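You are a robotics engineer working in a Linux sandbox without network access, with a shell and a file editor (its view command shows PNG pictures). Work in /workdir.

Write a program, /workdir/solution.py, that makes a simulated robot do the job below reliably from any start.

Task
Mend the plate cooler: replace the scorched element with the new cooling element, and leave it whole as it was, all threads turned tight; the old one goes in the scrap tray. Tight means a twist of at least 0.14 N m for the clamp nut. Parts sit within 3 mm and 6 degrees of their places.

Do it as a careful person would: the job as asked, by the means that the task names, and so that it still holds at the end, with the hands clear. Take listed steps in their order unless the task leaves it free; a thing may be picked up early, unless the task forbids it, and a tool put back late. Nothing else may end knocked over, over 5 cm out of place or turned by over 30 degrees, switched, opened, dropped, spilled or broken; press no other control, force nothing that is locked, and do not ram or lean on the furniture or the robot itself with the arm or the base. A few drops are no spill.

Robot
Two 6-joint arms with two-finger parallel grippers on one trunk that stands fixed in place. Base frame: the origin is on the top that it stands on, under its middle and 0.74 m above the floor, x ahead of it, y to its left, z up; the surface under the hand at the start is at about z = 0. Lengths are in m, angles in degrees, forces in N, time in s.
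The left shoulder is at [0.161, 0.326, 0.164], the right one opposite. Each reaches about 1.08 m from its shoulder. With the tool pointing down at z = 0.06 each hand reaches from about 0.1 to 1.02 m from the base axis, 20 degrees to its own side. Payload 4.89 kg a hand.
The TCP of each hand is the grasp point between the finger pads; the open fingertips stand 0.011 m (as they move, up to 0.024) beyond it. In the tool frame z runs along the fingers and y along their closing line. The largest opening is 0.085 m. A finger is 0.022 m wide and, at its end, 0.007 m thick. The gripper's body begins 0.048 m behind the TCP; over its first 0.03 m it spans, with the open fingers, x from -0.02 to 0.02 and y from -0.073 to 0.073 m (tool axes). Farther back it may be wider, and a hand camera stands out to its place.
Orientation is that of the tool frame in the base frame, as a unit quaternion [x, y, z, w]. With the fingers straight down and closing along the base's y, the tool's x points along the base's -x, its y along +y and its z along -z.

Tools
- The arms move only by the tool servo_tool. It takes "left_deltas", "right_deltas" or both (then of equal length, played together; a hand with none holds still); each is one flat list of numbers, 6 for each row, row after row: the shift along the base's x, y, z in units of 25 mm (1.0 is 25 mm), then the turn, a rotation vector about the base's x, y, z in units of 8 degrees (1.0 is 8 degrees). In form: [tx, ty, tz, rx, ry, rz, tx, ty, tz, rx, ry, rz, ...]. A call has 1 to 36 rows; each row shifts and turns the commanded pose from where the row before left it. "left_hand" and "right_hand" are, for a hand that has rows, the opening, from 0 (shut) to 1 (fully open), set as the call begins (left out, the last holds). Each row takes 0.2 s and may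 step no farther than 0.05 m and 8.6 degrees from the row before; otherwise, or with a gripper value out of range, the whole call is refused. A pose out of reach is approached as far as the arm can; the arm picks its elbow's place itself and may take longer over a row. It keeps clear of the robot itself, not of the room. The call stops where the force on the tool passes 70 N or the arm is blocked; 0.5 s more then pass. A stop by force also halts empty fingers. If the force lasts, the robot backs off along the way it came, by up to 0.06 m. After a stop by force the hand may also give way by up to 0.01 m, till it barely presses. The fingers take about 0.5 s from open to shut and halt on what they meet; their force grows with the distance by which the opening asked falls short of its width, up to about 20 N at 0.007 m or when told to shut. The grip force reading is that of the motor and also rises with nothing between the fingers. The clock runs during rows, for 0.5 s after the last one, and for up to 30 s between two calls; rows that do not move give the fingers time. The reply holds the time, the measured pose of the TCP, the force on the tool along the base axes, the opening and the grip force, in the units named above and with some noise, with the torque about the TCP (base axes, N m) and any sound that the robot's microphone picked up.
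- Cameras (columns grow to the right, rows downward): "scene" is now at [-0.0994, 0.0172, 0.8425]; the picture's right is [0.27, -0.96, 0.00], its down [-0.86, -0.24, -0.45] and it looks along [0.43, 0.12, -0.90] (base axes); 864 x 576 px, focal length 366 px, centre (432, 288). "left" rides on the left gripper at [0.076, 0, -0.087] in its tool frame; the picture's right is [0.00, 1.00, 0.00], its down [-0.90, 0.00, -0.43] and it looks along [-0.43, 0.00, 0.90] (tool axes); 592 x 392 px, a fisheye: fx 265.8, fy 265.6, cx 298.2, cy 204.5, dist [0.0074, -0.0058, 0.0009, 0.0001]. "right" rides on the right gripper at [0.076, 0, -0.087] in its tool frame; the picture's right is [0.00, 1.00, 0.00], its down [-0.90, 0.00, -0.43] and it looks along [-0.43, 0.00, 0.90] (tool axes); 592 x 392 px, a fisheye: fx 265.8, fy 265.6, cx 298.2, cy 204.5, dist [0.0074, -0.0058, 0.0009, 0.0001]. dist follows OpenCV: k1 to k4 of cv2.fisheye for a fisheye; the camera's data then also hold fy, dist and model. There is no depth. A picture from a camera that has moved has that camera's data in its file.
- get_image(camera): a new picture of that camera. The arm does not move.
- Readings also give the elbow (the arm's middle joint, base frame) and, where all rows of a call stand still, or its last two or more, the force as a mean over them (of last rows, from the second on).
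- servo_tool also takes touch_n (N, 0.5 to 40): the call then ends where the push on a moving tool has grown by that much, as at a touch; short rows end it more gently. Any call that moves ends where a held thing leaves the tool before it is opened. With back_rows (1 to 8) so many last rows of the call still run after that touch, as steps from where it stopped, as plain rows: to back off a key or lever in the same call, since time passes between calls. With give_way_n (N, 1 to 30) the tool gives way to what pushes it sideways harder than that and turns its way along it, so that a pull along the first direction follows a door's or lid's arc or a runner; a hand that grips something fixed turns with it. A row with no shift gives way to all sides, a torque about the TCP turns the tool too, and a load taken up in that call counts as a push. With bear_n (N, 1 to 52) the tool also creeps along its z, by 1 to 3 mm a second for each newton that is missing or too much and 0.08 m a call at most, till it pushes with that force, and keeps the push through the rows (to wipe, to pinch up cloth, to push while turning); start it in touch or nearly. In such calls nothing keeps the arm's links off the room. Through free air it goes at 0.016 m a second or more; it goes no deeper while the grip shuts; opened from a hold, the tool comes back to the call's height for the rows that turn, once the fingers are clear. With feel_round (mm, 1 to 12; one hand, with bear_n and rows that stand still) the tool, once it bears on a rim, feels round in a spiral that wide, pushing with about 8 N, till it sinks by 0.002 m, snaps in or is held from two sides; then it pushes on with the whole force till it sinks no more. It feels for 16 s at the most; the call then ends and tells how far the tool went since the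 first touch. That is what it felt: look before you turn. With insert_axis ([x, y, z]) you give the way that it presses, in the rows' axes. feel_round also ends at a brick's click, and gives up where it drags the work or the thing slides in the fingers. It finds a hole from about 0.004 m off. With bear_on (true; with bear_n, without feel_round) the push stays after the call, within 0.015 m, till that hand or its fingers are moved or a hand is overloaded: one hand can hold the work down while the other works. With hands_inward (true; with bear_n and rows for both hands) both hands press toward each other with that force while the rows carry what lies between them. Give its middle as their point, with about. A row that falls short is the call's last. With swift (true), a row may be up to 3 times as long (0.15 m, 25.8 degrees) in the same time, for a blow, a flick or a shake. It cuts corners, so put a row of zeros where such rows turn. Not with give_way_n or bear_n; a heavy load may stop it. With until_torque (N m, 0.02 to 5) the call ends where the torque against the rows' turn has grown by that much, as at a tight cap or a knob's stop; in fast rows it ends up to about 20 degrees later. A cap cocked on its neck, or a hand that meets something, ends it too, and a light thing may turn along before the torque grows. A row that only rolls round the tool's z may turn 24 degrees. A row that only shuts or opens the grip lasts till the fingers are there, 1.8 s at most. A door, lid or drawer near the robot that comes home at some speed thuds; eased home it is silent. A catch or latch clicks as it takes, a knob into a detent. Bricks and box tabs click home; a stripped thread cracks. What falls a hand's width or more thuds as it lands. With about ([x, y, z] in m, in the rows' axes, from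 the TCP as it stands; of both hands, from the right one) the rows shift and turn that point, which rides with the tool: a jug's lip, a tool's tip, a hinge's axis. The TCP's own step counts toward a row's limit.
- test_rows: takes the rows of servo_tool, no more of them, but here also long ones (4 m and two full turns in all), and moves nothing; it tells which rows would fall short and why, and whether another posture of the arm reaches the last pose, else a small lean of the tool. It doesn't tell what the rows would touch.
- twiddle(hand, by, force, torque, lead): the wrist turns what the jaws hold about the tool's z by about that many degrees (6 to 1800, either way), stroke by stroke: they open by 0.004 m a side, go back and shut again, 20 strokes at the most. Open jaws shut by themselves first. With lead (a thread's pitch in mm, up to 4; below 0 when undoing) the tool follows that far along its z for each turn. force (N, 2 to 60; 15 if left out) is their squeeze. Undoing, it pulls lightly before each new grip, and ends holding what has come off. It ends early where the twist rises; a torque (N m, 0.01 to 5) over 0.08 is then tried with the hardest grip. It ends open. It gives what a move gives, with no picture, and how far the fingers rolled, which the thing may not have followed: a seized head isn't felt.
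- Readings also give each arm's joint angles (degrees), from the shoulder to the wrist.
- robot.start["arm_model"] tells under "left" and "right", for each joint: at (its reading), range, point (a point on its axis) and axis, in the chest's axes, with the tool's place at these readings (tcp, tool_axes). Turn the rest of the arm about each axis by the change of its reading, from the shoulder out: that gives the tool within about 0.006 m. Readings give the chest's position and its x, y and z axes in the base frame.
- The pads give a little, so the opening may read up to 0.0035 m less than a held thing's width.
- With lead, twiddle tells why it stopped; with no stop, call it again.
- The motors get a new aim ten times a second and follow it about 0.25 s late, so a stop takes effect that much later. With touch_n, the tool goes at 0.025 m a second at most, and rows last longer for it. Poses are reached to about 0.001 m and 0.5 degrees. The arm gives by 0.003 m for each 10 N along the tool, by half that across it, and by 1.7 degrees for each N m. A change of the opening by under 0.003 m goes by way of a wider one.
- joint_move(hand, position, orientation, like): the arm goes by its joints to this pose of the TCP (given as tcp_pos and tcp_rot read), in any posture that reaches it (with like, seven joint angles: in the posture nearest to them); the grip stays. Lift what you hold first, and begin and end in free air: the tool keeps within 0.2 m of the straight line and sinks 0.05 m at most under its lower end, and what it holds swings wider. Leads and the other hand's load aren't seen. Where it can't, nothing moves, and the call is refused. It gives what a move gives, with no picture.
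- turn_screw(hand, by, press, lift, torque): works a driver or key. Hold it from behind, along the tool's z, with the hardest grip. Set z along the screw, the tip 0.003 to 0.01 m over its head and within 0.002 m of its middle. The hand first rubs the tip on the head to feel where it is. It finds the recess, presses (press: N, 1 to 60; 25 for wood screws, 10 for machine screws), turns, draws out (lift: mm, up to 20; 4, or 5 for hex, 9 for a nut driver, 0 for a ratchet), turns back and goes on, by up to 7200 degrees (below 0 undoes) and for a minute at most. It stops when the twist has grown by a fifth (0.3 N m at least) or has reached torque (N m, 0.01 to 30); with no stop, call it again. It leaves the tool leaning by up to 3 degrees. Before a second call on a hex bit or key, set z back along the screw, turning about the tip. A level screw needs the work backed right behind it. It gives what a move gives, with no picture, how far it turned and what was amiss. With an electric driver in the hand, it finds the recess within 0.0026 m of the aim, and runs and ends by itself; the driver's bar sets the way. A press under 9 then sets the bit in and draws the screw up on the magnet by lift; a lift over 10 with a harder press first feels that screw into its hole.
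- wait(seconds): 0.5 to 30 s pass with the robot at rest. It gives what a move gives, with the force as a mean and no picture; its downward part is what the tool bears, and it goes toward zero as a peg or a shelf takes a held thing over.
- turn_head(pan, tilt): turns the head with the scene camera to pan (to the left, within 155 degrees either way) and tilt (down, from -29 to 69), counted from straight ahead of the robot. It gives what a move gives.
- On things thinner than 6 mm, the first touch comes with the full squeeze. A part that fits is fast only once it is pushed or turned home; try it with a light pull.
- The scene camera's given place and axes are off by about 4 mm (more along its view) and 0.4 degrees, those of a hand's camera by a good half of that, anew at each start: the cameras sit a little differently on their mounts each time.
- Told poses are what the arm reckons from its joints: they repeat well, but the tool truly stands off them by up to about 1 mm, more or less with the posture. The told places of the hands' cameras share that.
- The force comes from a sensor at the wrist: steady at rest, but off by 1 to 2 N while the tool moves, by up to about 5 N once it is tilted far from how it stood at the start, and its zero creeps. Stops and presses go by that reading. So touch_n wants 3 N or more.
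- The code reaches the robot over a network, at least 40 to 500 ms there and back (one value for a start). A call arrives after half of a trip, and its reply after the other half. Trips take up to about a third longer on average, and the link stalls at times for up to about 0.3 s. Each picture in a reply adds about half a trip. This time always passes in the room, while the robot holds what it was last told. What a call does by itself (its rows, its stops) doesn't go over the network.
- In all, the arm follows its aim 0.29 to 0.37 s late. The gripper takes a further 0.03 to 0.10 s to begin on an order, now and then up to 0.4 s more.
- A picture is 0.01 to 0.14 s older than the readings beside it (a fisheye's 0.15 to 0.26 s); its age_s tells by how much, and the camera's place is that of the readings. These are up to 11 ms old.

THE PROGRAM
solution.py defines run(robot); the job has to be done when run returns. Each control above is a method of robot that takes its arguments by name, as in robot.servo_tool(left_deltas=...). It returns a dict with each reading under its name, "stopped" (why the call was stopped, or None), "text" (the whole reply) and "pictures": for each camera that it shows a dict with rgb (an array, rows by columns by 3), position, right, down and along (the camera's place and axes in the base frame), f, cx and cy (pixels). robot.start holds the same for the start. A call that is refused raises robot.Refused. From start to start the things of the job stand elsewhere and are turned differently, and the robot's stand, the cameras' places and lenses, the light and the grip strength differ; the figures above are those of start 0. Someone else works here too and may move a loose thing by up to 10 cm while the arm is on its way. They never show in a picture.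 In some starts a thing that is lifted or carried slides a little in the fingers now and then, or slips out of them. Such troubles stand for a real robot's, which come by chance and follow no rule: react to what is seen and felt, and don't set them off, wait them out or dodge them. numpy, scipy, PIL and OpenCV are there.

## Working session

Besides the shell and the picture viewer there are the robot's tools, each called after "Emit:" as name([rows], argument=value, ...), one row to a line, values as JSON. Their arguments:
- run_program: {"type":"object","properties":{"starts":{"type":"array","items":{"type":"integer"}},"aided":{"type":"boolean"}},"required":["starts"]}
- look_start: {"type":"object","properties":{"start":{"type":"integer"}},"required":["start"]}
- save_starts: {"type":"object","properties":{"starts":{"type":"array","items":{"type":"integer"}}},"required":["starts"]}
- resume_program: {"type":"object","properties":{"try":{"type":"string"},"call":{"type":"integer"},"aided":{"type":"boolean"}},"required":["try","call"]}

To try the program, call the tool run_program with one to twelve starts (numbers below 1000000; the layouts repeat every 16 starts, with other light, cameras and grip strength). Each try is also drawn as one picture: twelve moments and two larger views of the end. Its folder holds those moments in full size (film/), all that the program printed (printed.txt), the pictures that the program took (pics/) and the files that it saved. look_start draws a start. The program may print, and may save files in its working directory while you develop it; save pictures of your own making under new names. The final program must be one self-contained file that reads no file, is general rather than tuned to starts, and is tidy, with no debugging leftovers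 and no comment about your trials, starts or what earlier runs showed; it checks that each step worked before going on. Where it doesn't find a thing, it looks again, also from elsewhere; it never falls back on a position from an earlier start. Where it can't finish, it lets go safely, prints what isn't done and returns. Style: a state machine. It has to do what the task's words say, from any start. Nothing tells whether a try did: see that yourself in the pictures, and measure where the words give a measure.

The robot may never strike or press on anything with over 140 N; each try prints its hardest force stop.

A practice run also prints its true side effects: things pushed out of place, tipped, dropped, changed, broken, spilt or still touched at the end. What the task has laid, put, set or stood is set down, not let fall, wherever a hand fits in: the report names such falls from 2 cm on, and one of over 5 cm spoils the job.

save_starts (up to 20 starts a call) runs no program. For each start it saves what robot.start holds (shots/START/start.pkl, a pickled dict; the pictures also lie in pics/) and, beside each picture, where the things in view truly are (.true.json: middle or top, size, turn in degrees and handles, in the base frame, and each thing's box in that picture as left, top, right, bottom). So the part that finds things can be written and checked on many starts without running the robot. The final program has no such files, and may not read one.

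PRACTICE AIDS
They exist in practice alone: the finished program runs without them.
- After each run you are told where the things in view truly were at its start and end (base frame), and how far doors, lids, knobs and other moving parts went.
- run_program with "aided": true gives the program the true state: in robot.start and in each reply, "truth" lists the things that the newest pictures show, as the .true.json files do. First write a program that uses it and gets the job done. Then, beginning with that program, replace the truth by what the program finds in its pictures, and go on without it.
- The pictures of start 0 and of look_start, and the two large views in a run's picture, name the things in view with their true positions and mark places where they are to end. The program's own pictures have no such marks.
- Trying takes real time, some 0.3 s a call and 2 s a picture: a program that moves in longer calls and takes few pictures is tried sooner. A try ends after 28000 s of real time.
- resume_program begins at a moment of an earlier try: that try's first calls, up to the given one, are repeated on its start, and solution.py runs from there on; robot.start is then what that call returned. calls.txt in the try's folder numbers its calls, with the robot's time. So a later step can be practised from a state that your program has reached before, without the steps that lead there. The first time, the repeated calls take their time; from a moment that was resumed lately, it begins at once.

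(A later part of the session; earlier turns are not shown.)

```bash
cd /workdir; cat src/c_job.py
```

```text
# ---------------------------------------------------------------- the job

TRAVEL = 0.147              # the TCP above the board where a held part clears the whole cooler
OVERVIEW = 0.27
ASIDE = (0.40, -0.25, 0.33)  # where the right hand leaves the head camera's view free
MAP_CELL = 3 * MM
TRIES = 14                  # states that one step of the plan may take


@dataclass
class Grip:
    """How a part was grasped."""
    pose: np.ndarray
    picture: Picture
    ahead: float            # of the TCP, across the fingers' closing line
    height: float           # of the TCP above its underside


@dataclass(eq=False)
class Part:
    kind: Kind
    place: str              # fitted, started (a nut on its thread), hand, aside, tray or astray
    stud: int = 0           # 1 or -1 for a part that belongs on one stud
    pose: np.ndarray = None  # where it was last known to be


class Job:
    """The state machine. Each state does one thing, checks it and returns the next state."""

    def __init__(self, robot):
        self.robot, self.arm = robot, Arm(robot)
        self.mount, self.board_colour = np.zeros(6), np.ones(3)
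        self.cooler = None          # the pose of its underside; its z is the board's
        self.plate_offset = np.zeros(6)
        self.tray = None
        self.free = self.places = None  # a map of the bare board
        self.grip = None            # the held part's pose and picture as it was grasped, and its offset
        self.nuts = [Part(NUT, "fitted", stud) for stud in (-1, 1)]
        stack = self.nuts + [Part(COLLAR, "fitted", stud) for stud in (-1, 1)]
        stack += [Part(kind, "fitted") for kind in (GUARD, FAN, SINK)]
        self.old, self.new = Part(OLD_ELEMENT, "fitted"), Part(NEW_ELEMENT, "astray")
        self.parts = stack + [self.old, self.new]
        self.plan = [(part, "aside") for part in stack] + [(self.old, "tray"), (self.new, "fitted")]
        self.plan += [(part, "fitted") for part in reversed(stack)]
        self.tries = 0

    @property
    def part(self):
        return self.plan[0][0]

    @property
    def floor(self):
        return self.cooler[2]

    def run(self):
        state = self.make_room
        while state:
            try:
                state = state()
            except Setback as setback:
                print(f"Trying again: {setback}.")
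                if isinstance(setback, Slipped):
                    self.arm.load, self.part.place = None, "astray"
                    self.part.pose = pose_at(self.arm.position, self.floor, self.arm.yaw)
                state = self.next_step
            except (Stuck, self.robot.Refused) as trouble:
                print(f"Stopping: {trouble}.")
                state = self.give_up if state != self.give_up else None

    # ------------------------------------------------------------ getting about

    def travel(self, xy, yaw, height=TRAVEL, **options):
        """Go over everything to a place, and there to a height above the board."""
        cruise = self.floor + max(TRAVEL, height)
        if self.arm.aim[2] < self.floor + TRAVEL - 2 * MM:
            self.arm.level(self.floor + TRAVEL, step=0.015)
        self.arm.move([*xy[:2], cruise], yaw, **options)
        if height < TRAVEL:
            self.arm.level(self.floor + height, step=0.02)
        if apart(self.arm.position, xy) > 5 * MM:
            raise Setback("the hand does not reach the place")

    def picture(self):
        self.arm.play([STILL])
        return Picture(self.robot.get_image(camera="right")["pictures"]["right"], self.mount, self.board_colour)

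    def look_down_on(self, xy, yaw, height, **options):
        """A picture with the camera straight above a place, or as near to it as the arm reaches."""
        out = xy[:2] + turned((CAMERA_BACK, 0), yaw) - self.arm.axis
        out *= np.clip(np.hypot(*out), 0.35, REACH - 0.03) / np.hypot(*out)
        self.travel(self.arm.axis + out, yaw, height, **options)
        return self.picture()

    def probe(self, xy, top, leeway=6 * MM):
        """Feel with shut fingers for a face that should be at the height top. Gives its height, or None."""
        tips = fingertips(0)
        self.travel(xy, self.cooler[3], top + tips + leeway - self.floor, opening=0.0)
        touch = self.arm.touch_down(top + tips - leeway)
        return None if touch is None else touch - tips

    def seat(self, part):
        offset = turned((part.stud * STUD_OFFSET,) * 2, self.cooler[3])
        return pose_at(self.cooler[:2] + offset, self.floor + part.kind.seat, self.cooler[3])

    # ------------------------------------------------------------ finding things

    def measure_cooler(self):
        """The cooler has play in its frame, so find its plate anew."""
        for height in (TRAVEL, TRAVEL + 0.04):
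            picture = self.look_down_on(self.cooler, self.cooler[3], height)
            plate, support = fit([picture], PLATE, self.cooler + self.plate_offset)
            if support > 0.55:
                self.cooler = plate - self.plate_offset
                return picture
        raise Setback("the cooler's plate does not lie as it did")

    def outlooks(self, near):
        """Pictures from above a place, then from farther and farther round it."""
        yield self.look_down_on(near, self.cooler[3], OVERVIEW - 0.07, opening=0.0)
        for offset in ((-0.04, 0), (0, 0.18), (0, -0.2), (0.1, 0), (-0.12, 0)):
            yield self.look_down_on(self.cooler[:2] + offset, 0, OVERVIEW)

    def find_tray(self):
        if self.tray is not None and self.see_tray(self.tray):
            return
        near = self.cooler if self.tray is None else self.tray
        for picture in self.outlooks(near):
            if any(self.arm.reaches(rough) and self.see_tray(rough)
                   for rough in picture.search(TRAY, near, 0.45, self.floor)[:2]):
                return
        raise Stuck("the scrap tray is not to be found")

    def see_tray(self, near):
        """Look from above for the tray's rim near a place. Gives the picture if it is there."""
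        picture = self.look_down_on(near, self.cooler[3], 0.17)
        for rough in picture.search(TRAY, near, 0.15, self.floor):
            pose, support = fit([picture], TRAY, rough, range(6))
            if support > 0.65 and abs(pose[2] - self.floor) < 0.025:
                self.tray = pose
                return picture
        return None

    def sightings(self, picture, part, radius):
        """Rough poses of what may be the part, leaving out the other things of its colour."""
        others = [other.pose if other.place != "fitted" else self.seat(other) for other in self.parts
                  if other is not part and other.kind is part.kind]
        for rough in picture.search(part.kind, part.pose, radius, part.pose[2]):
            pixel = picture.project(rough[:3] + [0, 0, part.kind.height / 2])
            if all(np.linalg.norm(picture.project(other[:3] + [0, 0, part.kind.height / 2]) - pixel) > 8
                   for other in others):
                yield rough

    def measure(self, pictures, kind, rough, free):
        """The best fit of a rough pose, or None; the rough yaw says little for some kinds."""
        turns = range(0, 90, 15) if kind.spot else (0, 90) if kind.symmetry == 180 else (0,)
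        fits = [fit(pictures, kind, rough + [0, 0, 0, turn, 0, 0], free) for turn in turns]
        pose, support = max(fits, key=lambda result: result[1])
        return pose if support > 0.55 else None

    def find(self, part):
        """Search for a loose part and measure, from two sides, where and how high it lies."""
        kind = part.kind
        for outlook in self.outlooks(part.pose):
            for rough in self.sightings(outlook, part, 0.45):
                if kind is NEW_ELEMENT and apart(rough, self.cooler) < 0.07 or not self.arm.reaches(rough):
                    continue
                pictures = [self.look_down_on(rough[:2] + turned((-0.02, side), self.cooler[3]), self.cooler[3], TRAVEL)
                            for side in (-0.04, 0.04)]
                seen = [picture.search(kind, rough, 0.04, rough[2]) for picture in pictures]
                if all(seen):
                    pose = self.measure(pictures, kind, triangulate(pictures, kind, seen[0][0], seen[1][0]), (0, 1, 2, 3))
                    if pose is not None:
                        part.pose, part.place = pose, "aside"
                        return
        raise Stuck(f"the {kind.name} is not to be found")

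    # ------------------------------------------------------------ room on the board

    def block(self, pose, half_x, half_y):
        inside = abs(turned(self.places - pose[:2], -self.cooler[3])) < (half_x, half_y)
        self.free &= ~inside.all(axis=-1)

    def bare_spot(self, kind):
        """The nearest place on the bare board with room for the part, the fingers and the hand."""
        room = np.array([kind.half + 14 * MM, kind.opening * FULL_OPENING / 2 + 22 * MM])
        cells = 2 * np.ceil(room / MAP_CELL).astype(int) + 1
        fits = cv2.erode(self.free.astype(np.uint8), np.ones(cells, np.uint8), borderValue=0) > 0
        offset = turned(self.places - self.cooler[:2], -self.cooler[3])
        fits &= (abs(offset[..., 1]) > 0.125) & (offset[..., 0] > -0.03) & (offset[..., 0] < 0.145)
        fits &= np.linalg.norm(self.places - self.arm.axis, axis=-1) < REACH - 0.04
        if not fits.any():
            raise Stuck(f"there is no room for the {kind.name} on the board")
        nearest = np.linalg.norm(offset[fits], axis=-1).argmin()
        return pose_at(self.places[fits][nearest], self.floor, self.cooler[3]), room

    def grasp_yaw(self, part):
        """The yaw at which the hand keeps best clear of the things round a part."""
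        kind, half = part.kind, part.kind.opening * FULL_OPENING / 2
        hand = [(x, side * y, z) for side in (-1, 1) for x in (-12 * MM, 0, 12 * MM)
                for y, z in ((half, -0.022), (half + 9 * MM, -0.022), (half + 25 * MM, 0.01), (0.045, 0.04), (0.075, 0.04))]
        hand = np.array(hand + [(-x, y, 0.055) for x in (0.05, 0.08, 0.11) for y in (-0.03, 0, 0.03)])
        things = [(self.cooler, 0.035, NUT.seat + NUT.height), (self.cooler, 0.063, PLATE.height),
                  (self.tray, TRAY.half, TRAY.height)]
        things += [(other.pose, other.kind.half + 2 * MM, other.kind.height)
                   for other in self.parts if other is not part and other.place == "aside"]

        def cost(yaw):
            points = placed(hand, pose_at(part.pose, part.pose[2] + kind.hold, yaw))
            hits = sum(((abs(turned(points[:, :2] - pose[:2], -pose[3])) < size).all(axis=1)
                        & (points[:, 2] < pose[2] + height)).sum() for pose, size, height in things)
            return hits + abs(yaw - self.cooler[3]) / 200

        yaws = part.pose[3] + np.arange(-360, 360, kind.symmetry or 15) if kind.symmetry else self.cooler[3] + np.arange(-180, 195, 15)
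        return min((yaw for yaw in yaws if -100 < yaw < 185), key=cost)

    # ------------------------------------------------------------ states: getting ready

    def make_room(self):
        reading = swing_left_arm_back(self.robot)
        if reading["stopped"]:
            raise Stuck("the left arm cannot make room")
        self.arm.move(ASIDE, 0, opening=0.0)
        return self.find_cooler

    def find_cooler(self):
        """Look for the blue guard with the head camera, and from above for its two red nuts."""
        middle = pose_at((0.4, 0.1), 0.0)
        for pan, tilt in ((20, 65), (0, 55), (45, 55), (-30, 55)):
            self.robot.turn_head(pan=pan, tilt=tilt)
            shot = self.robot.get_image(camera="scene")["pictures"]["scene"]
            scene = Picture(shot, board=Picture(shot).usual_colour(middle, 0.3))
            for rough in scene.search(GUARD, middle, 0.55, GUARD.seat):
                if scene.share("red", rough, 0.06) > 0.01 and self.arm.reaches(rough) and self.see_cooler(rough):
                    return self.calibrate
            self.arm.move(ASIDE, 0)
        raise Stuck("the cooler is not to be found")

    def see_cooler(self, rough):
        self.cooler = pose_at(rough, 0.0)
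        self.board_colour = np.ones(3)
        self.board_colour = self.look_down_on(rough, 0, OVERVIEW).usual_colour(self.cooler, 0.13)
        picture = self.picture()
        for guard in picture.search(GUARD, rough, 0.06, rough[2]):
            guard, support = fit([picture], GUARD, guard, (0, 1, 2, 3))
            nuts = picture.search(NUT, guard, 0.045, guard[2] - GUARD.seat + NUT.seat)
            if support > 0.6 and len(nuts) == 2:
                across = nuts[0] - nuts[1]
                quarters = np.round((np.degrees(np.arctan2(across[1], across[0])) - 45 - guard[3]) / 90)
                self.cooler = pose_at(guard, guard[2] - GUARD.seat, wrapped(guard[3] + 90 * quarters, 180))
                return True
        self.cooler = None
        return False

    def calibrate(self):
        """Find the hand camera's true place from views of the cooler, and the guard's height by touch."""
        guard, pictures, poses = self.cooler + [0, 0, GUARD.seat, 0, 0, 0], [], []
        views = [(0, (-0.02, side), 0.19) for side in (0.1, -0.1)]
        views += [(yaw, offset, height) for yaw in (-90, 0, 90, 180)
                  for offset, height in (((0, 0), 0.155), ((-0.08, 0), 0.21))]
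        for yaw, offset, height in views:
            picture = self.look_down_on(guard[:2] + turned(offset, yaw), yaw, height)
            for rough in picture.search(GUARD, guard, 0.02, guard[2])[:1]:
                pose, support = fit([picture], GUARD, pose_at(rough, guard[2], guard[3]), (0, 1, 2, 3))
                if support > 0.6:
                    pictures.append(picture)
                    poses.append(pose)
        if len(pictures) < 7:
            raise Setback("the guard was not seen from all sides")
        guard = np.mean(poses, axis=0)
        top = self.probe(guard, guard[2] + GUARD.height, leeway=14 * MM)
        if top is None:
            raise Setback("the guard was not felt")
        mount, cooler, miss = fit_mount(pictures, poses, top)
        if miss > 0.4:
            raise Setback("the views of the cooler do not agree")
        self.mount, self.cooler = mount, cooler
        self.measure_cooler()
        self.cooler, self.plate_offset = cooler, self.cooler - cooler
        return self.survey

    def survey(self):
        """Find the scrap tray and the new element, and map the bare board."""
        picture = self.look_down_on(self.cooler[:2] - (0.02, 0), 0, OVERVIEW + 0.03)
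        rgb, clear, self.places = picture.plan(self.cooler, 0.42, MAP_CELL)
        self.free = cv2.medianBlur((colour_mask(cv2.blur(rgb, (3, 3)), "board") & clear).astype(np.uint8), 3) > 0
        self.find_tray()
        self.new.pose = self.cooler.copy()
        self.find(self.new)
        self.block(self.tray, 0.065, 0.065)
        self.block(self.new.pose, 0.05, 0.06)
        return self.next_step

    # ------------------------------------------------------------ states: the plan

    def next_step(self):
        while self.plan and self.part.place == self.plan[0][1]:
            print(f"{self.part.kind.name}: {self.part.place}")
            self.plan.pop(0)
            self.tries = 0
        self.tries += 1
        if self.tries > TRIES:
            raise Stuck("the same step has failed again and again")
        if self.free is None or self.new.pose is None:
            return self.find_cooler
        if not self.plan:
            return self.inspect
        part, goal = self.plan[0]
        if part.place == "hand":
            onward = {"aside": self.lay_aside, "tray": self.scrap, "fitted": self.fit_on}
            return self.start_nut if part.kind is NUT and goal == "fitted" else onward[goal]
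        if part.place == "fitted":
            return self.unscrew if part.kind is NUT else self.lift_off
        return self.run_down if part.place == "started" else self.pick_up

    def go_round(self, kind, pose, yaw):
        """Bring the open fingers down round a part."""
        z = pose[2] + kind.hold
        self.travel(pose, yaw, z + kind.height + 4 * MM - self.floor, opening=kind.opening)
        if self.arm.level(z, step=5 * MM, touch_n=6) and self.arm.position[2] > z + 2 * MM:
            raise Setback(f"the fingers met something on their way round the {kind.name}")

    def take(self, pose):
        """The fingers are shut on the part, which lies at the pose."""
        ahead = turned(pose[:2] - self.arm.position[:2], -self.arm.heading)[0]
        held = pose_at(self.arm.position[:2] + turned((ahead, 0), self.arm.heading), pose[2], self.arm.heading)
        self.grip = Grip(held, self.picture(), ahead, self.arm.position[2] - pose[2])
        self.arm.load, self.part.place = self.part.kind, "hand"

    def unscrew(self):
        arm = self.arm
        self.measure_cooler()
        nut = self.seat(self.part)
        self.travel(nut, self.cooler[3])
        low, high = arm.yaw_limits()
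        self.go_round(NUT, nut, low)
        for _ in range(12):
            arm.grasp(NUT)
            arm.roll(high - low)
            if not self.thread_holds():
                self.take(pose_at(arm.position, arm.position[2] - NUT.hold))
                arm.level(self.floor + TRAVEL, step=0.008)
                return self.next_step
            nut[2] += PITCH * (high - low) / 360
            arm.level(nut[2] + NUT.hold)
            arm.roll(low - high, wait=1, opening=0.36)
        raise Setback("the nut does not come off")

    def thread_holds(self):
        """Draw the held nut up, a little at a time, till its thread is felt to hold it."""
        for _ in range(3):
            self.arm.level(self.arm.aim[2] + 2 * MM, settle=3)
            if self.arm.pull > 1.7:
                return True
        return False

    def lift_off(self):
        kind = self.part.kind
        if kind is OLD_ELEMENT:
            self.find_tray()
        self.measure_cooler()
        pose = self.seat(self.part)
        self.go_round(kind, pose, pose[3])
        self.arm.grasp(kind)
        self.take(pose)
        self.arm.level(self.floor + TRAVEL, step=0.007)
        return self.next_step

    def set_down(self, spot, yaw, leeway):
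        """Lower the held part till it is borne, and let go."""
        part, z = self.part, spot[2] + self.grip.height
        self.arm.level(z + leeway, step=0.02)
        touch = self.arm.touch_down(z - 0.015)
        if touch is None:
            raise Setback(f"nothing bears the {part.kind.name}")
        part.pose = pose_at(self.arm.position[:2] + turned((self.grip.ahead, 0), yaw), spot[2], yaw)
        self.arm.release(part.kind)
        return touch - z

    def lay_aside(self):
        part = self.part
        spot, room = self.bare_spot(part.kind)
        self.block(spot, part.kind.half + 4 * MM, part.kind.half + 4 * MM)
        self.travel(spot, spot[3])
        if self.picture().share("board", spot - [*turned((part.kind.half / 2, 0), spot[3]), 0, 0, 0, 0], part.kind.half) < 0.8:
            self.block(spot, *room)
            raise Setback("something lies on the spot")
        self.set_down(spot, spot[3], 0.012)
        part.place = "aside"
        return self.next_step

    def scrap(self):
        yaw = self.cooler[3]
        if not self.see_tray(self.tray):
            self.lay_aside()
            self.find_tray()
            return self.next_step
        self.travel(self.tray, yaw)
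        self.set_down(self.tray + [0, 0, 4 * MM, 0, 0, 0], yaw, 0.025)
        self.old.place = "tray" if self.in_tray() else "astray"
        return self.next_step

    def in_tray(self):
        picture = self.see_tray(self.tray)
        return bool(picture and picture.search(OLD_ELEMENT, self.tray, 0.037, self.tray[2] + 4 * MM))

    def pick_up(self):
        part, kind = self.part, self.part.kind
        if part.place == "astray":
            self.find(part)
        yaw = self.grasp_yaw(part)
        self.travel(part.pose, yaw, TRAVEL if kind.symmetry else 0.1, opening=kind.opening)
        picture = self.picture()
        rough = next(self.sightings(picture, part, 0.012), None)
        pose = None if rough is None else self.measure([picture], kind, pose_at(rough, *part.pose[2:4]), (0, 1, 3))
        if pose is None or apart(pose, part.pose) > 8 * MM or abs(wrapped(pose[3] - part.pose[3], kind.symmetry or 360)) > 8:
            part.place = "astray"
            raise Setback(f"the {kind.name} does not lie where it did")
        yaw += wrapped(pose[3] - part.pose[3], 90)
        part.pose, part.place = pose, "astray"
        self.arm.move([*pose[:2], pose[2] + kind.hold + kind.height + 4 * MM], yaw, step=0.02, settle=1)
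        if self.arm.level(pose[2] + kind.hold, step=5 * MM, touch_n=6) and self.arm.position[2] > pose[2] + kind.hold + 2 * MM:
            raise Setback(f"the fingers met something on their way round the {kind.name}")
        self.arm.grasp(kind)
        self.take(pose)
        return self.next_step

    def bring_over(self, yaw, rim):
        """Bring the held part over its seat, just above a rim. Tells whether it is still held as it was grasped."""
        kind, seat = self.part.kind, self.seat(self.part)
        spot = seat[:2] - turned((self.grip.ahead, 0), yaw)
        height = rim + self.grip.height + 6 * MM
        if kind is NEW_ELEMENT:
            self.travel(spot + turned((0.06, 0), yaw), yaw)
        else:
            self.travel(spot, yaw, height)
        if slide(self.grip.picture, self.picture(), kind, self.grip.pose) > 1.2 and self.tries < TRIES - 5:
            print(f"The {kind.name} has slid in the fingers.")
            return False
        if kind is NEW_ELEMENT:
            self.travel(spot, yaw, height)
        return True

    def feel_for_hole(self):
        self.arm.play([STILL] * 3, bear_n=6, feel_round=3)

    def fit_on(self):
        arm, part, kind = self.arm, self.part, self.part.kind
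        seat = self.seat(part)
        rim = kind.seat + kind.height if kind is NEW_ELEMENT else STUD_TOP
        if not self.bring_over(seat[3], rim):
            return self.lay_aside
        home = seat[2] + self.grip.height
        arm.touch_down(home - 3 * MM, force=4)
        if arm.position[2] > home + 1.5 * MM:
            self.feel_for_hole()
            arm.touch_down(home - 3 * MM, force=4)
        if arm.position[2] > home + 3 * MM:
            print(f"The {kind.name} does not go home.")
            arm.level(self.floor + TRAVEL, step=0.007)
            return self.lay_aside
        arm.release(kind)
        part.place = "fitted"
        if not self.sits_well(part):
            self.lift_off()
            return self.lay_aside
        return self.next_step

    def sits_well(self, part):
        """Check a fitted part by the height of its top or, for a collar, by sight."""
        kind, top = part.kind, self.seat(part)[2] + part.kind.height
        felt = top if kind is COLLAR else self.probe(self.seat(part), top)
        picture = self.measure_cooler()
        if kind is COLLAR and picture.share("yellow", self.seat(part) + [0, 0, kind.height, 0, 0, 0], kind.half) < 0.25:
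            felt = None
        if felt is None or abs(felt - top) > 1.5 * MM:
            print(f"The {kind.name} does not sit well.")
            return False
        return True

    def start_nut(self):
        """Set the nut on its stud and turn it till a pull shows that the thread has taken it."""
        arm = self.arm
        self.travel(self.seat(self.part), arm.yaw)
        low, high = arm.yaw_limits()
        if not self.bring_over(high, STUD_TOP):
            return self.lay_aside
        on_rim = self.floor + STUD_TOP + self.grip.height
        arm.touch_down(on_rim - 8 * MM)
        if arm.position[2] > on_rim - 1.3 * MM:
            self.feel_for_hole()
        for _ in range(3):
            z = arm.position[2]
            arm.level(z - MM)
            arm.roll(low - high, until_torque=0.08)
            if self.thread_holds():
                arm.level(z - MM)
                arm.load, self.part.place = None, "started"
                return self.next_step
            arm.roll(high - arm.yaw)
            arm.touch_down(on_rim - 8 * MM)
        print("The nut does not take the thread.")
        return self.lay_aside

    def run_down(self):
        """Turn a started nut down in long, light strokes, then tight."""
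        arm, seat = self.arm, self.seat(self.part)
        low, high = arm.yaw_limits()
        if apart(arm.position, seat) > 3 * MM or arm.position[2] > seat[2] + NUT.hold + 8 * MM:
            self.go_round(NUT, seat + [0, 0, 2 * MM, 0, 0, 0], high)
        for _ in range(9):
            arm.roll(high - arm.yaw, wait=1, opening=0.36)
            arm.move([*seat[:2], max(arm.aim[2] - PITCH * (high - low) / 360, seat[2] + NUT.hold)])
            arm.grasp(NUT, opening=0.2)
            if arm.roll(low - high, until_torque=0.08):
                break
        if not any(arm.tighten() for _ in range(4)):
            raise Setback("the nut does not get tight")
        self.part.place = "fitted"
        if not self.sits_well(self.part):
            self.unscrew()
            return self.lay_aside
        return self.next_step

    # ------------------------------------------------------------ states: the end

    def inspect(self):
        """Try both nuts once more and see that the old element still lies in the tray."""
        for nut in self.nuts:
            self.go_round(NUT, self.seat(nut), self.cooler[3])
            if not any(self.arm.tighten() for _ in range(2)):
                raise Setback("a nut is not tight")
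        self.find_tray()
        if not self.in_tray():
            self.old.place = "astray"
            self.plan.append((self.old, "tray"))
            raise Setback("the scorched element is not in the tray")
        print("The cooler is mended.")
        return self.withdraw

    def give_up(self):
        doings = {"aside": "take off the", "tray": "scrap the", "fitted": "fit the"}
        left = [f"{doings[goal]} {part.kind.name}" for part, goal in self.plan]
        print("Not done:", ", ".join(left + ["the last check"]) + ".")
        if self.arm.load:
            self.travel(self.part.pose if self.part.pose is not None else self.arm.aim, self.cooler[3])
            self.set_down(self.cooler, self.cooler[3], 0.03)
        return self.withdraw

    def withdraw(self):
        self.arm.level(max(self.arm.aim[2], OVERVIEW), step=0.015)


def run(robot):
    Job(robot).run()
```

```bash
cd /workdir; cat dev/loc.py; cat dev/dr.py dev/ld.py dev/ov.py dev/ed.py; cat src/z_debug.py; cat build.sh resume.sh; cat dev/exp_drop.py; nproc
```

```text
from dr import *
def score(f): return round(np.exp(-(f.miss/.5)**2).sum()-.35*f.sought)
def attitudes(kind):
    """Every way in which a part may lie, roughly."""
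    leans = [(0, 0)] + [turned((20, 0), way) for way in range(0, 360, 60) if kind.symmetry]
    yaws = range(0, 90, 10) if kind.symmetry else (0,)
    poses = [(yaw, *lean) for yaw in yaws for lean in leans]
    poses += [(way, *turned((90, 0), way)) for way in range(0, 180, 10 if kind.symmetry else 20)]
    return [attitude(np.array([0, 0, 0, *pose])) for pose in poses]

def sweep(pictures, kind, near, radius, heights, TAU=0.02):
    cell = max(0.8*MM, kind.half / 16)
    size, margin = round(1.6 * kind.half / cell) + 6, round(radius / cell)
    found = []
    for z in heights:
        middle, rims = np.array([*near[:2], z]), []
        for picture in pictures:
            level, clear, places = picture.plan(pose_at(near, z), (size + margin) * cell, cell, kind.channel)
            rims.append(np.tanh((cv2.GaussianBlur(level, (0, 0), 1) - cv2.GaussianBlur(level, (0, 0), 2.5)) / TAU) * clear)
        for turn in attitudes(kind):
            pose, score = kind.lying(middle, turn), 0
            corners = placed(kind.body, pose)
            for picture, rim in zip(pictures, rims):
                rays = corners - picture.position
                flat = (picture.position + rays * (z - picture.position[2]) / rays[:, 2:] - middle)[:, 1::-1] / cell + size
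                shape = cv2.fillConvexPoly(np.zeros((2 * size + 1,) * 2, np.uint8), cv2.convexHull(np.int32(flat * 16)), 255, cv2.LINE_AA, 4).astype(np.float32)
                shape = cv2.GaussianBlur(shape, (0, 0), 1) - cv2.GaussianBlur(shape, (0, 0), 2.5)
                score = score + cv2.matchTemplate(rim, shape / np.linalg.norm(shape), cv2.TM_CCORR)
            i, j = np.unravel_index(score.argmax(), score.shape)
            found.append((score.max(), kind.lying(middle + cell * np.array([i - margin, j - margin, 0]), turn)))
    return sorted(found, key=lambda f: -f[0])

def variants(kind, pose):
    turns = [spin('x', 0)] if kind.two_faced else [spin('x', 0), spin('x', 180)]
    if kind.symmetry == 180: turns += [t * spin('z', 90) for t in turns]
    return [kind.lying(kind.middle(pose), attitude(pose) * t) for t in turns]

def locate(pictures, kind, near, radius, heights, n=4):
    S = sweep(pictures, kind, near, radius, heights)
    picks = []
    for side in (False, True):
        group = []
        for s, pose in S:
            if (tilt(pose) > 45) == side and all(np.linalg.norm(kind.middle(pose) - kind.middle(p)) > kind.half / 2 or abs(attitude(pose).apply(UP) @ attitude(p).apply(UP)) < 0.85 for p in group):
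                group.append(pose)
                if len(group) == 2: break
        picks += group
    fits = [fit(pictures, kind, v, range(6 if kind.symmetry else 4)) for p in picks for v in variants(kind, p)]
    for f in fits:
        f.miss = np.concatenate([fit([p], kind, f.pose, (0, 1)).miss for p in pictures])
    return S, fits
if __name__=='__main__':
    rng=np.random.default_rng(0)
    sel=sys.argv[1]
    for i,d in enumerate(D):
        if sel!='all' and sel not in d['kind'] and str(i) not in sel.split(','): continue
        k=d['K']; t0=time.time()
        S,fits=locate(d['P'][1:],k,d['c']+rng.uniform(-.012,.012,3),0.03,np.arange(0.002,0.125,0.01))
        t1=time.time()-t0
        best=max(fits,key=lambda f:score(f)); j=[f is best for f in fits].index(True)
        e=(k.middle(best.pose)-d['c'])*1000; tl=tilt(best.pose); tt=d['truth']['tilt']
        if k.two_faced: tl=min(tl,180-tl); tt=min(tt,180-tt)
        ok=np.linalg.norm(e)<3.5 and abs(tl-tt)<8
        def updot(f): return attitude(f.pose).apply(UP)@attitude(best.pose).apply(UP)
        riv=max([score(f) for f in fits if (abs(updot(f)) if k.two_faced else updot(f))<.8]+[-999])
        print(i,k.name[:9],'OK ' if ok else 'BAD',f'coarse {np.linalg.norm(k.middle(S[0][1])-d["c"])*1000:.0f} #{j} e={np.round(e,1)} tilt {tl:.0f}/{tt} sup {best.support:.2f} {score(best)}/{riv}',flush=True)
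from ld import *
KINDS={k.name:k for k in (NUT,COLLAR,GUARD,FAN,SINK,NEW_ELEMENT,OLD_ELEMENT)}
D=[]
for f in sorted(glob.glob('/workdir/runs/014_*/drops.pkl')):
    m,b,data=pickle.load(open(f,'rb'))
    for d in data:
        if d['truth'] is None: continue
        d['P']=[Picture(s,m,b) for s,_ in d['shots']]; d['run']=f.split('/')[-2][-2:]; d['K']=KINDS[d['kind']]; d['c']=np.array(d['truth']['centre']); D.append(d)
def crop(d,v,size=160,zoom=None):
    p=d['P'][v]; u=p.project(d['c']); r=int(np.linalg.norm(p.project(d['c']+[0,d['K'].half*1.5+.012,0])-u))
    im=cv2.getRectSubPix(d['shots'][v][0]['rgb'],(2*r,2*r),(float(u[0]),float(u[1])))
    return cv2.resize(im,(size,size),interpolation=cv2.INTER_CUBIC)
import sys,pickle,json,glob,time; sys.path.insert(0,'/workdir'); sys.path.insert(0,'/workdir/dev')
import numpy as np, cv2
exec(open('/workdir/src/a_vision.py').read())
from mont import mont
np.set_printoptions(suppress=True,precision=2,linewidth=200)
K=np.array([1000,1000,1000,1,1,1])
def pics(run):
    """call number -> file"""
    calls=[int(l.split()[0][1:]) for l in open(f'/workdir/runs/{run}/trace.txt') if l.startswith('  #') and l.split()[1]=='pic']
    F=sorted(f for f in glob.glob(f'/workdir/runs/{run}/pics/*.png') if not f.split('/')[-1].startswith('000'))
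    return dict(zip(calls,F))
def shot(f):
    d=json.load(open(f[:-4]+'.json')); d['rgb']=cv2.imread(f)[:,:,::-1].copy(); return d
def pic(run,call):
    m,b=pickle.load(open(f'/workdir/runs/{run}/cal.pkl','rb')); return Picture(shot(pics(run)[call]),m,b)
def show(run,calls,cols=3,scale=1,crop=None):
    P=pics(run); ims=[shot(P[c])['rgb'] for c in calls]
    if crop: ims=[i[crop[1]:crop[3],crop[0]:crop[2]] for i in ims]
    mont(ims,'/workdir/v/m.png',cols,scale,calls)
from loc import *
def overlay(d,v,pose,size=240,k=None):
    k=k or d['K']; p=d['P'][v]; u=p.project(d['c']); r=int(np.linalg.norm(p.project(d['c']+[0,k.half*1.4+.004,0])-u))
    im=cv2.resize(cv2.getRectSubPix(d['shots'][v][0]['rgb'],(2*r,2*r),(float(u[0]),float(u[1]))),(size,size),interpolation=cv2.INTER_CUBIC)
    for e in k.edges(attitude(pose).inv().apply(p.position-pose[:3]),True):
        for q in p.project(placed(e.points,pose)):
            cv2.circle(im,tuple(np.int32(((q-u)*size/(2*r)+size/2-0.5)*16)),16,(0,255,0),-1,cv2.LINE_AA,4)
    return im
if __name__=='__main__':
    ims=[]
    for i in map(int,sys.argv[1:]):
        d=D[i]; k=d['K']
        S,fits=locate(d['P'][1:],k,d['c'],0.01,[d['c'][2]])
        best=max(fits,key=lambda f:2*f.met-f.sought)
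        ims+=[overlay(d,v,best.pose) for v in (1,2,3,4)]
    mont(ims,'/workdir/v/m.png',4 if len(ims)<17 else 8,1 if len(ims)<17 else .7,None)
import sys
def edit(path,*pairs):
    p='/workdir/src/'+path; s=open(p).read()
    for a,b in pairs:
        if isinstance(a,tuple):
            i=s.index(a[0]); j=s.index(a[1],i+1); s=s[:i]+b+s[j:]
        else:
            assert s.count(a)==1,(s.count(a),a); s=s.replace(a,b)
    open(p,'w').write(s)


# ================= development wrapper =================
import time as _time, pickle as _pickle, traceback as _tb, os as _os
np.set_printoptions(suppress=True, precision=1, linewidth=220)
_K = np.array([1000, 1000, 1000, 1, 1, 1])


class _Spy:
    def __init__(s, robot):
        s._r = robot; s.start = robot.start; s.Refused = robot.Refused; s.n = 0; s.pic = 0; s.truth = {}; s.t0 = _time.time(); s.clock = 0
        s.f = open('trace.txt', 'w')
    def log(s, *a):
        print(*a, file=s.f, flush=True)
    def __getattr__(s, name):
        def call(**kw):
            rep = getattr(s._r, name)(**kw); s.n += 1
            if name == 'get_image':
                s.pic += 1
                T = [f"{t['name']}:{np.round(np.array(t['centre']) * 1000).astype(int).tolist()},{t.get('yaw')},{t.get('tilt')}".replace(' ', '') for t in rep.get('truth', []) if 'centre' in t and any(k in t['name'] for k in ('nut', 'collar', 'guard', 'fan', 'sink', 'element', 'plate', 'tray'))]
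                new = [t for t in T if t not in s.truth]; s.truth = {t: 1 for t in T} | {t: 1 for t in s.truth if not any(t.split(':')[0] == u.split(':')[0] for u in T)}
                s.log(f'  #{s.n} pic', ' '.join(new)); return rep
            s.clock = rep['clock']
            o = {k: v for k, v in kw.items() if 'deltas' not in k}
            d = np.array(kw.get('right_deltas', [0] * 6)).reshape(-1, 6)
            extra = [l for l in rep['text'].split('\n') if l and not l.startswith(('left', 'right', 'chest', 'head', 'clock', 'stopped'))]
            s.log(f"  #{s.n} t={rep['clock']:.0f} {name[:5]} {len(d)}r d={(d.sum(0) * ROW_UNITS * _K)[[0,1,2,5]]} {o or ''} p={np.array(rep['right_tcp_pos']) * 1000} F={rep['right_wrist_force']} Tz={rep['right_wrist_torque'][2]} w={rep['right_opening'] * 1000:.1f} g={rep['right_gripper_force']} {(rep['stopped'] or '')[:150]} {extra or ''}")
            return rep
        return call


_states = {}
_KINDS = {k.name: k for k in (NUT, COLLAR, GUARD, FAN, SINK, NEW_ELEMENT, OLD_ELEMENT)}


def _freeze(job):
    d = {k: v for k, v in vars(job).items() if k not in ('robot', 'arm', 'grip', 'parts', 'plan', 'nuts', 'old', 'new', 'places', 'free')}
    d = _pickle.loads(_pickle.dumps(d))
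    if job.free is not None: d['free'] = (np.packbits(job.free), job.free.shape, job.places[0, 0].copy(), job.places[1, 0] - job.places[0, 0], job.places[0, 1] - job.places[0, 0])
    d['P'] = [{k: (v.copy() if hasattr(v, 'copy') else v) for k, v in vars(p).items() if k != 'kind'} for p in job.parts]
    d['plan'] = [(job.parts.index(p), g) for p, g in job.plan]
    a = job.arm
    d['A'] = dict(aim=a.aim, target=a.target, yaw=a.yaw, turn=a.turn.as_quat(), load=a.load and a.load.name, start={k: job.robot.start[k] for k in ('arm_model', 'chest position')})
    if job.grip: d['G'] = {k: v for k, v in vars(job.grip).items() if k != 'picture'}
    return d


def _thaw(job, d):
    A = d.pop('A'); a = job.arm
    a.aim, a.target, a.yaw, a.turn, a.load = A['aim'], A['target'], A['yaw'], Rotation.from_quat(A['turn']), _KINDS.get(A['load'])
    for p, v in zip(job.parts, d.pop('P')): vars(p).update(v)
    job.plan = [(job.parts[i], g) for i, g in d.pop('plan')]
    if 'free' in d:
        bits, shape, o, u, v = d.pop('free')
        job.free = np.unpackbits(bits)[:shape[0] * shape[1]].reshape(shape) > 0
        job.places = o + np.arange(shape[0])[:, None, None] * u + np.arange(shape[1])[None, :, None] * v
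    if 'G' in d:
        job.grip = Grip.__new__(Grip); vars(job.grip).update(d.pop('G')); job.grip.picture = job.picture() if a.load else None
    vars(job).update(d)


def run(robot):
    spy = _Spy(robot); G = globals(); plain = print
    def both(*a):
        spy.log('PRINT', *a)
        if not str(a[0]).endswith(('aside', 'fitted', 'tray')): plain(f'[{spy.n}]', *a)
    G['print'] = lambda *a, **k: plain(*a, **k) if k else both(*a)
    def wrap(owner, name, show):
        f = owner[name] if isinstance(owner, dict) else getattr(owner, name)
        def g(*a, **k):
            r = f(*a, **k); spy.log('   ', name, show(a, r)); return r
        owner.__setitem__(name, g) if isinstance(owner, dict) else setattr(owner, name, g)
    wrap(G, 'fit', lambda a, r: f'{a[1].name} {np.round(r[0] * _K, 2).tolist()} {r[1]:.2f}')
    wrap(G, 'slide', lambda a, r: f'{a[2].name} {r:.2f}')
    wrap(G, 'fit_mount', lambda a, r: f'{np.round(r[0] * _K, 2).tolist()} {np.round(r[1] * _K, 2).tolist()} {r[2]:.2f}')
    wrap(Picture, 'search', lambda a, r: f'{a[1].name} {[(p * _K)[:4] for p in r]}'.replace('array', ''))
    wrap(Picture, 'share', lambda a, r: f'{a[1]} {r:.2f}')
    wrap(Job, 'probe', lambda a, r: f'{None if r is None else round((r - a[2]) * 1000, 1)}')
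    for name in STATES:
        def deco(f, name=name):
            def g(self):
                spy.log(f'STATE {name} {self.part.kind.name if self.plan else ""} call={spy.n} real={_time.time() - spy.t0:.0f}')
                _pickle.dump((self.mount, self.board_colour), open('cal.pkl', 'wb'))
                _states[spy.n] = _freeze(self)
                open('states.pkl', 'wb').write(_pickle.dumps(_states))
                return f(self)
            return g
        setattr(Job, name, deco(getattr(Job, name)))
    try:
        if '_RESUME' in G:
            d = _pickle.loads(_RESUME); spy.start = {**d['A']['start'], **robot.start}; spy.n = _RESUME_CALL
            job = Job(spy); _thaw(job, d); job.make_room = getattr(job, _RESUME_STATE)
            job.run()
        else:
            Job(spy).run()
    except Exception:
        plain(_tb.format_exc()); spy.log(_tb.format_exc())
    plain(f'end t={spy.clock:.0f} calls={spy.n} real={_time.time() - spy.t0:.0f}')


STATES = ['make_room', 'find_cooler', 'calibrate', 'survey', 'unscrew', 'lift_off', 'lay_aside', 'scrap', 'pick_up', 'fit_on', 'start_nut', 'run_down', 'inspect', 'give_up', 'withdraw']
#!/bin/bash
cd /workdir
if [ "$1" = final ]; then cat src/a_vision.py src/b_arm.py src/c_job.py > solution.py; else cat src/a_vision.py src/b_arm.py src/c_job.py src/z_debug.py > solution.py; fi
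python -c "import ast;ast.parse(open('solution.py').read())" && python -c "import solution" && wc -l solution.py
#!/bin/bash
# ./resume.sh RUN CALL [STATE] : dev build that starts from a saved state
cd /workdir; ./build.sh
python - "$@" <<'P'
import sys,pickle
d=pickle.load(open(f'/workdir/runs/{sys.argv[1]}/states.pkl','rb'))[int(sys.argv[2])]
open('/workdir/solution.py','a').write(f"\n_RESUME={pickle.dumps(d)!r}\n_RESUME_CALL={sys.argv[2]}\n_RESUME_STATE={(sys.argv[3:] or ['next_step'])[0]!r}\n")
P


# ================= drop experiment =================
import pickle as _pickle, traceback as _tb
np.set_printoptions(suppress=True, precision=1, linewidth=220)
NAMES = {'clamp nut': 'clamp nut', 'collar': 'stud collar', 'guard': 'filter guard', 'fan': 'square fan', 'heat sink': 'heat sink', 'new element': 'cooling element', 'scorched element': 'scorched element'}


class Exp(Job):
    def shot(self, xy, yaw, height):
        out = xy[:2] + turned((CAMERA_BACK, 0), yaw) - self.arm.axis
        out *= np.clip(np.hypot(*out), 0.35, REACH - 0.03) / np.hypot(*out)
        self.travel(self.arm.axis + out, yaw, height, opening=0.0)
        self.arm.play([STILL])
        rep = self.robot.get_image(camera='right')
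        return rep['pictures']['right'], rep['truth']

    def observe(self, part, mode):
        kind = part.kind; at = self.arm.position.copy()
        self.robot.wait(seconds=2)
        shots = [self.shot(at, 0, 0.2)]
        others = [o.pose[:2] if o.place != 'fitted' else self.seat(o)[:2] for o in self.parts if o is not part and o.kind is kind]
        T = [t for t in shots[0][1] if t['name'] == NAMES[kind.name]]
        if others and T:
            T = [t for t in T if apart(t['centre'], others[0]) > 0.004]
        if not T:
            print(kind.name, mode, 'not seen'); self.data.append(dict(kind=kind.name, mode=mode, at=at, shots=shots, truth=None)); return None
        t = T[0]; c = np.array(t['centre']); s = (0.234 + self.floor - c[2]) / 0.234
        for off in ((-0.01, -0.07), (-0.09, 0), (-0.01, 0.07), (0.03, 0)):
            shots.append(self.shot(c[:2] + np.array(off) * s, 0, TRAVEL))
        self.data.append(dict(kind=kind.name, mode=mode, at=at, shots=shots, truth=t, cooler=self.cooler.copy(), parts=[(p.kind.name, p.place, p.pose) for p in self.parts]))
        print(kind.name, mode, 'from', (at - self.cooler[:3]) * 1000, 'to', (c - self.cooler[:3]) * 1000, t.get('yaw'), t.get('tilt'))
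        _pickle.dump((self.mount, self.board_colour, self.data), open('drops.pkl', 'wb'))
        return t

    def let_go(self, kind):
        self.arm.load = None
        return (2 * kind.half + 0.005) / FULL_OPENING

    def drop(self, part, mode):
        arm, kind, rng = self.arm, part.kind, self.rng
        seat = self.seat(part)
        if mode == 'over':
            self.travel(seat[:2] + rng.normal(0, 0.0012, 2), 0)
            lowest = (kind.seat + 0.03 if 'element' in kind.name else STUD_TOP + 0.004) + kind.hold
            arm.level(self.floor + rng.uniform(lowest, TRAVEL), step=0.01)
            arm.play([STILL], self.let_go(kind))
        else:
            spot, _ = self.bare_spot(kind)
            f = rng.uniform(0.1, 0.4) if mode == 'near' else rng.uniform(0.5, 0.9)
            self.travel(seat[:2] + f * (spot[:2] - seat[:2]), 0)
            d = (spot[:2] - seat[:2]); d *= 0.025 / np.hypot(*d)
            arm.play([[*d, 0, 0, 0, 0]] * 2, self.let_go(kind))
            arm.target = arm.aim
        part.place = 'astray'

    def run(self):
        self.data = []; self.rng = np.random.default_rng(int(self.robot.start['pictures']['right']['rgb'].sum()))
        state = self.make_room
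        while state != self.next_step:
            state = state()
        for part in self.parts:
            self.plan = [(part, 'aside')]; kind = part.kind
            try:
                if kind is NUT: self.unscrew()
                elif kind is NEW_ELEMENT: self.pick_up()
                else: self.lift_off()
                modes = [self.rng.choice(['far', 'near']), self.rng.choice(['over', 'near', 'far']), 'over'] if not kind.symmetry else ['far', self.rng.choice(['near', 'over'])] if kind is not NEW_ELEMENT else ['over', 'near', 'over']
                if kind is OLD_ELEMENT: modes = ['far', 'near']
                for mode in modes:
                    self.drop(part, mode)
                    t = self.observe(part, mode)
                    if t is None:
                        part.pose = pose_at((1, 1), 0); break
                    c = np.array(t['centre']); part.pose = pose_at(c, c[2] - kind.height / 2, wrapped(t.get('yaw') or 0, 90))
                    on_stack = c[2] > 0.032 and apart(c, self.cooler) < 0.06
                    if (t.get('tilt') or 0) > 8 and not (kind.symmetry and on_stack and t['tilt'] < 40):
                        break
                    if (t.get('tilt') or 0) > 8:
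                        part.pose[2] -= 0.004
                    yaw = self.grasp_yaw(part)
                    self.go_round(kind, part.pose - [0, 0, 0.0007, 0, 0, 0], yaw); self.arm.play([STILL], 0.0); self.take(part.pose)
                    self.arm.level(self.floor + TRAVEL, step=0.007)
                    if (t.get('tilt') or 0) > 8: break
                if part.place == 'hand':
                    self.lay_aside()
            except Setback as e:
                print('setback', kind.name, str(e)[:60]); self.arm.load = None
                self.arm.level(self.floor + TRAVEL, step=0.007)
                if part.pose is None: part.pose = pose_at((1, 1), 0)
            part.place = 'aside'
            self.block(part.pose, kind.half + 0.01, kind.half + 0.01)


def run(robot):
    try:
        Exp(robot).run()
    except Exception:
        print(_tb.format_exc()[-400:])
2
```

```bash
cd /workdir; cat src_v1/a_vision.py src_v1/b_arm.py src_v1/c_job.py > solution.py; python -c "import ast;ast.parse(open('solution.py').read())"; (python dev/loc.py nut > /tmp/nut.txt &) ; python dev/loc.py collar; sleep 20; cat /tmp/nut.txt
```

```text
4 collar OK  coarse 5 #0 e=[-0.1  0.6  0.5] tilt 0/0 sup 1.00 173/-7
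15 collar OK  coarse 5 #0 e=[-0.3 -0.6 -0.3] tilt 0/0 sup 1.00 175/-9
16 collar OK  coarse 2 #0 e=[ 0.3 -0.5  0.3] tilt 0/0 sup 0.82 74/-21
17 collar OK  coarse 3 #0 e=[ 0.4 -0.6 -0.3] tilt 0/0 sup 1.00 176/6
18 collar OK  coarse 5 #0 e=[-0.2 -0.8 -0.6] tilt 0/0 sup 1.00 164/-7
28 collar OK  coarse 5 #0 e=[-1.   0.2 -0.5] tilt 0/0 sup 1.00 179/-2
29 collar OK  coarse 5 #2 e=[-1.   0.1  0.5] tilt 90/90 sup 0.68 57/47
43 collar OK  coarse 5 #0 e=[-0.4  0.1 -0.3] tilt 0/0 sup 1.00 184/-6
44 collar OK  coarse 5 #3 e=[-0.6 -0.3  1.7] tilt 90/90 sup 0.57 33/16
52 collar OK  coarse 5 #0 e=[-0.9 -0.6 -0.9] tilt 0/0 sup 1.00 175/-7
53 collar OK  coarse 2 #0 e=[-0.9  0.3 -0.2] tilt 0/0 sup 0.99 148/-12
54 collar OK  coarse 4 #2 e=[-1.2  0.4 -0.8] tilt 90/90 sup 0.57 42/-4
55 collar OK  coarse 5 #2 e=[-0.7  0.1 -0.8] tilt 90/90 sup 0.56 33/-12
67 collar OK  coarse 5 #0 e=[ 1.3  0.1 -0.5] tilt 0/0 sup 1.00 150/1
68 collar OK  coarse 2 #0 e=[ 1.  -0.9 -0.8] tilt 0/0 sup 0.58 16/-28
69 collar OK  coarse 5 #0 e=[ 1.9 -0.3 -0.5] tilt 0/0 sup 1.00 159/-4
70 collar OK  coarse 5 #3 e=[2.5 0.4 1.8] tilt 90/90 sup 0.42 24/12
0 clamp nut OK  coarse 1 #0 e=[0.  0.6 0.7] tilt 0/0 sup 0.96 137/71
1 clamp nut OK  coarse 1 #4 e=[-0.3  0.4  1. ] tilt 90/90 sup 0.79 53/25
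2 clamp nut OK  coarse 3 #0 e=[0.2 0.7 0.1] tilt 0/0 sup 0.99 141/123
3 clamp nut OK  coarse 2 #4 e=[-0.   0.5  1.6] tilt 90/90 sup 0.89 87/46
11 clamp nut OK  coarse 1 #0 e=[ 0.1 -0.9  0.4] tilt 0/0 sup 0.95 130/73
12 clamp nut OK  coarse 4 #0 e=[ 0.1 -1.2 -0. ] tilt 0/0 sup 0.88 99/58
13 clamp nut OK  coarse 4 #0 e=[-0.1 -1.2 -0. ] tilt 0/0 sup 0.89 102/63
14 clamp nut OK  coarse 1 #6 e=[-0.  -0.3 -0. ] tilt 90/90 sup 0.78 59/35
25 clamp nut OK  coarse 1 #0 e=[-0.7 -0.2  0.3] tilt 0/0 sup 0.97 140/71
26 clamp nut OK  coarse 2 #0 e=[-1.3  0.   0.4] tilt 0/0 sup 0.96 140/83
27 clamp nut OK  coarse 1 #4 e=[-1.2  0.1 -0.5] tilt 90/90 sup 0.89 95/56
38 clamp nut OK  coarse 3 #0 e=[-0.7 -0.5 -0.5] tilt 0/0 sup 0.95 136/121
39 clamp nut OK  coarse 5 #2 e=[-0.2 -0.7  0.1] tilt 0/0 sup 0.90 86/49
40 clamp nut OK  coarse 4 #2 e=[-1.  -0.6  0.1] tilt 0/0 sup 0.90 90/45
41 clamp nut OK  coarse 3 #0 e=[-0.7 -0.3 -0.5] tilt 0/0 sup 0.99 148/123
42 clamp nut OK  coarse 3 #5 e=[-0.5 -0.6  1.3] tilt 90/90 sup 0.90 96/42
50 clamp nut OK  coarse 1 #4 e=[-0.9  0.  -0.7] tilt 90/90 sup 0.85 78/35
51 clamp nut BAD coarse 3 #1 e=[-0.7  0.6  0.7] tilt 180/0 sup 0.77 77/74
65 clamp nut OK  coarse 2 #5 e=[ 1.9 -0.3 -0.1] tilt 90/90 sup 0.70 47/37
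66 clamp nut OK  coarse 3 #1 e=[ 2.   0.  -1.4] tilt 180/180 sup 0.95 119/68
```

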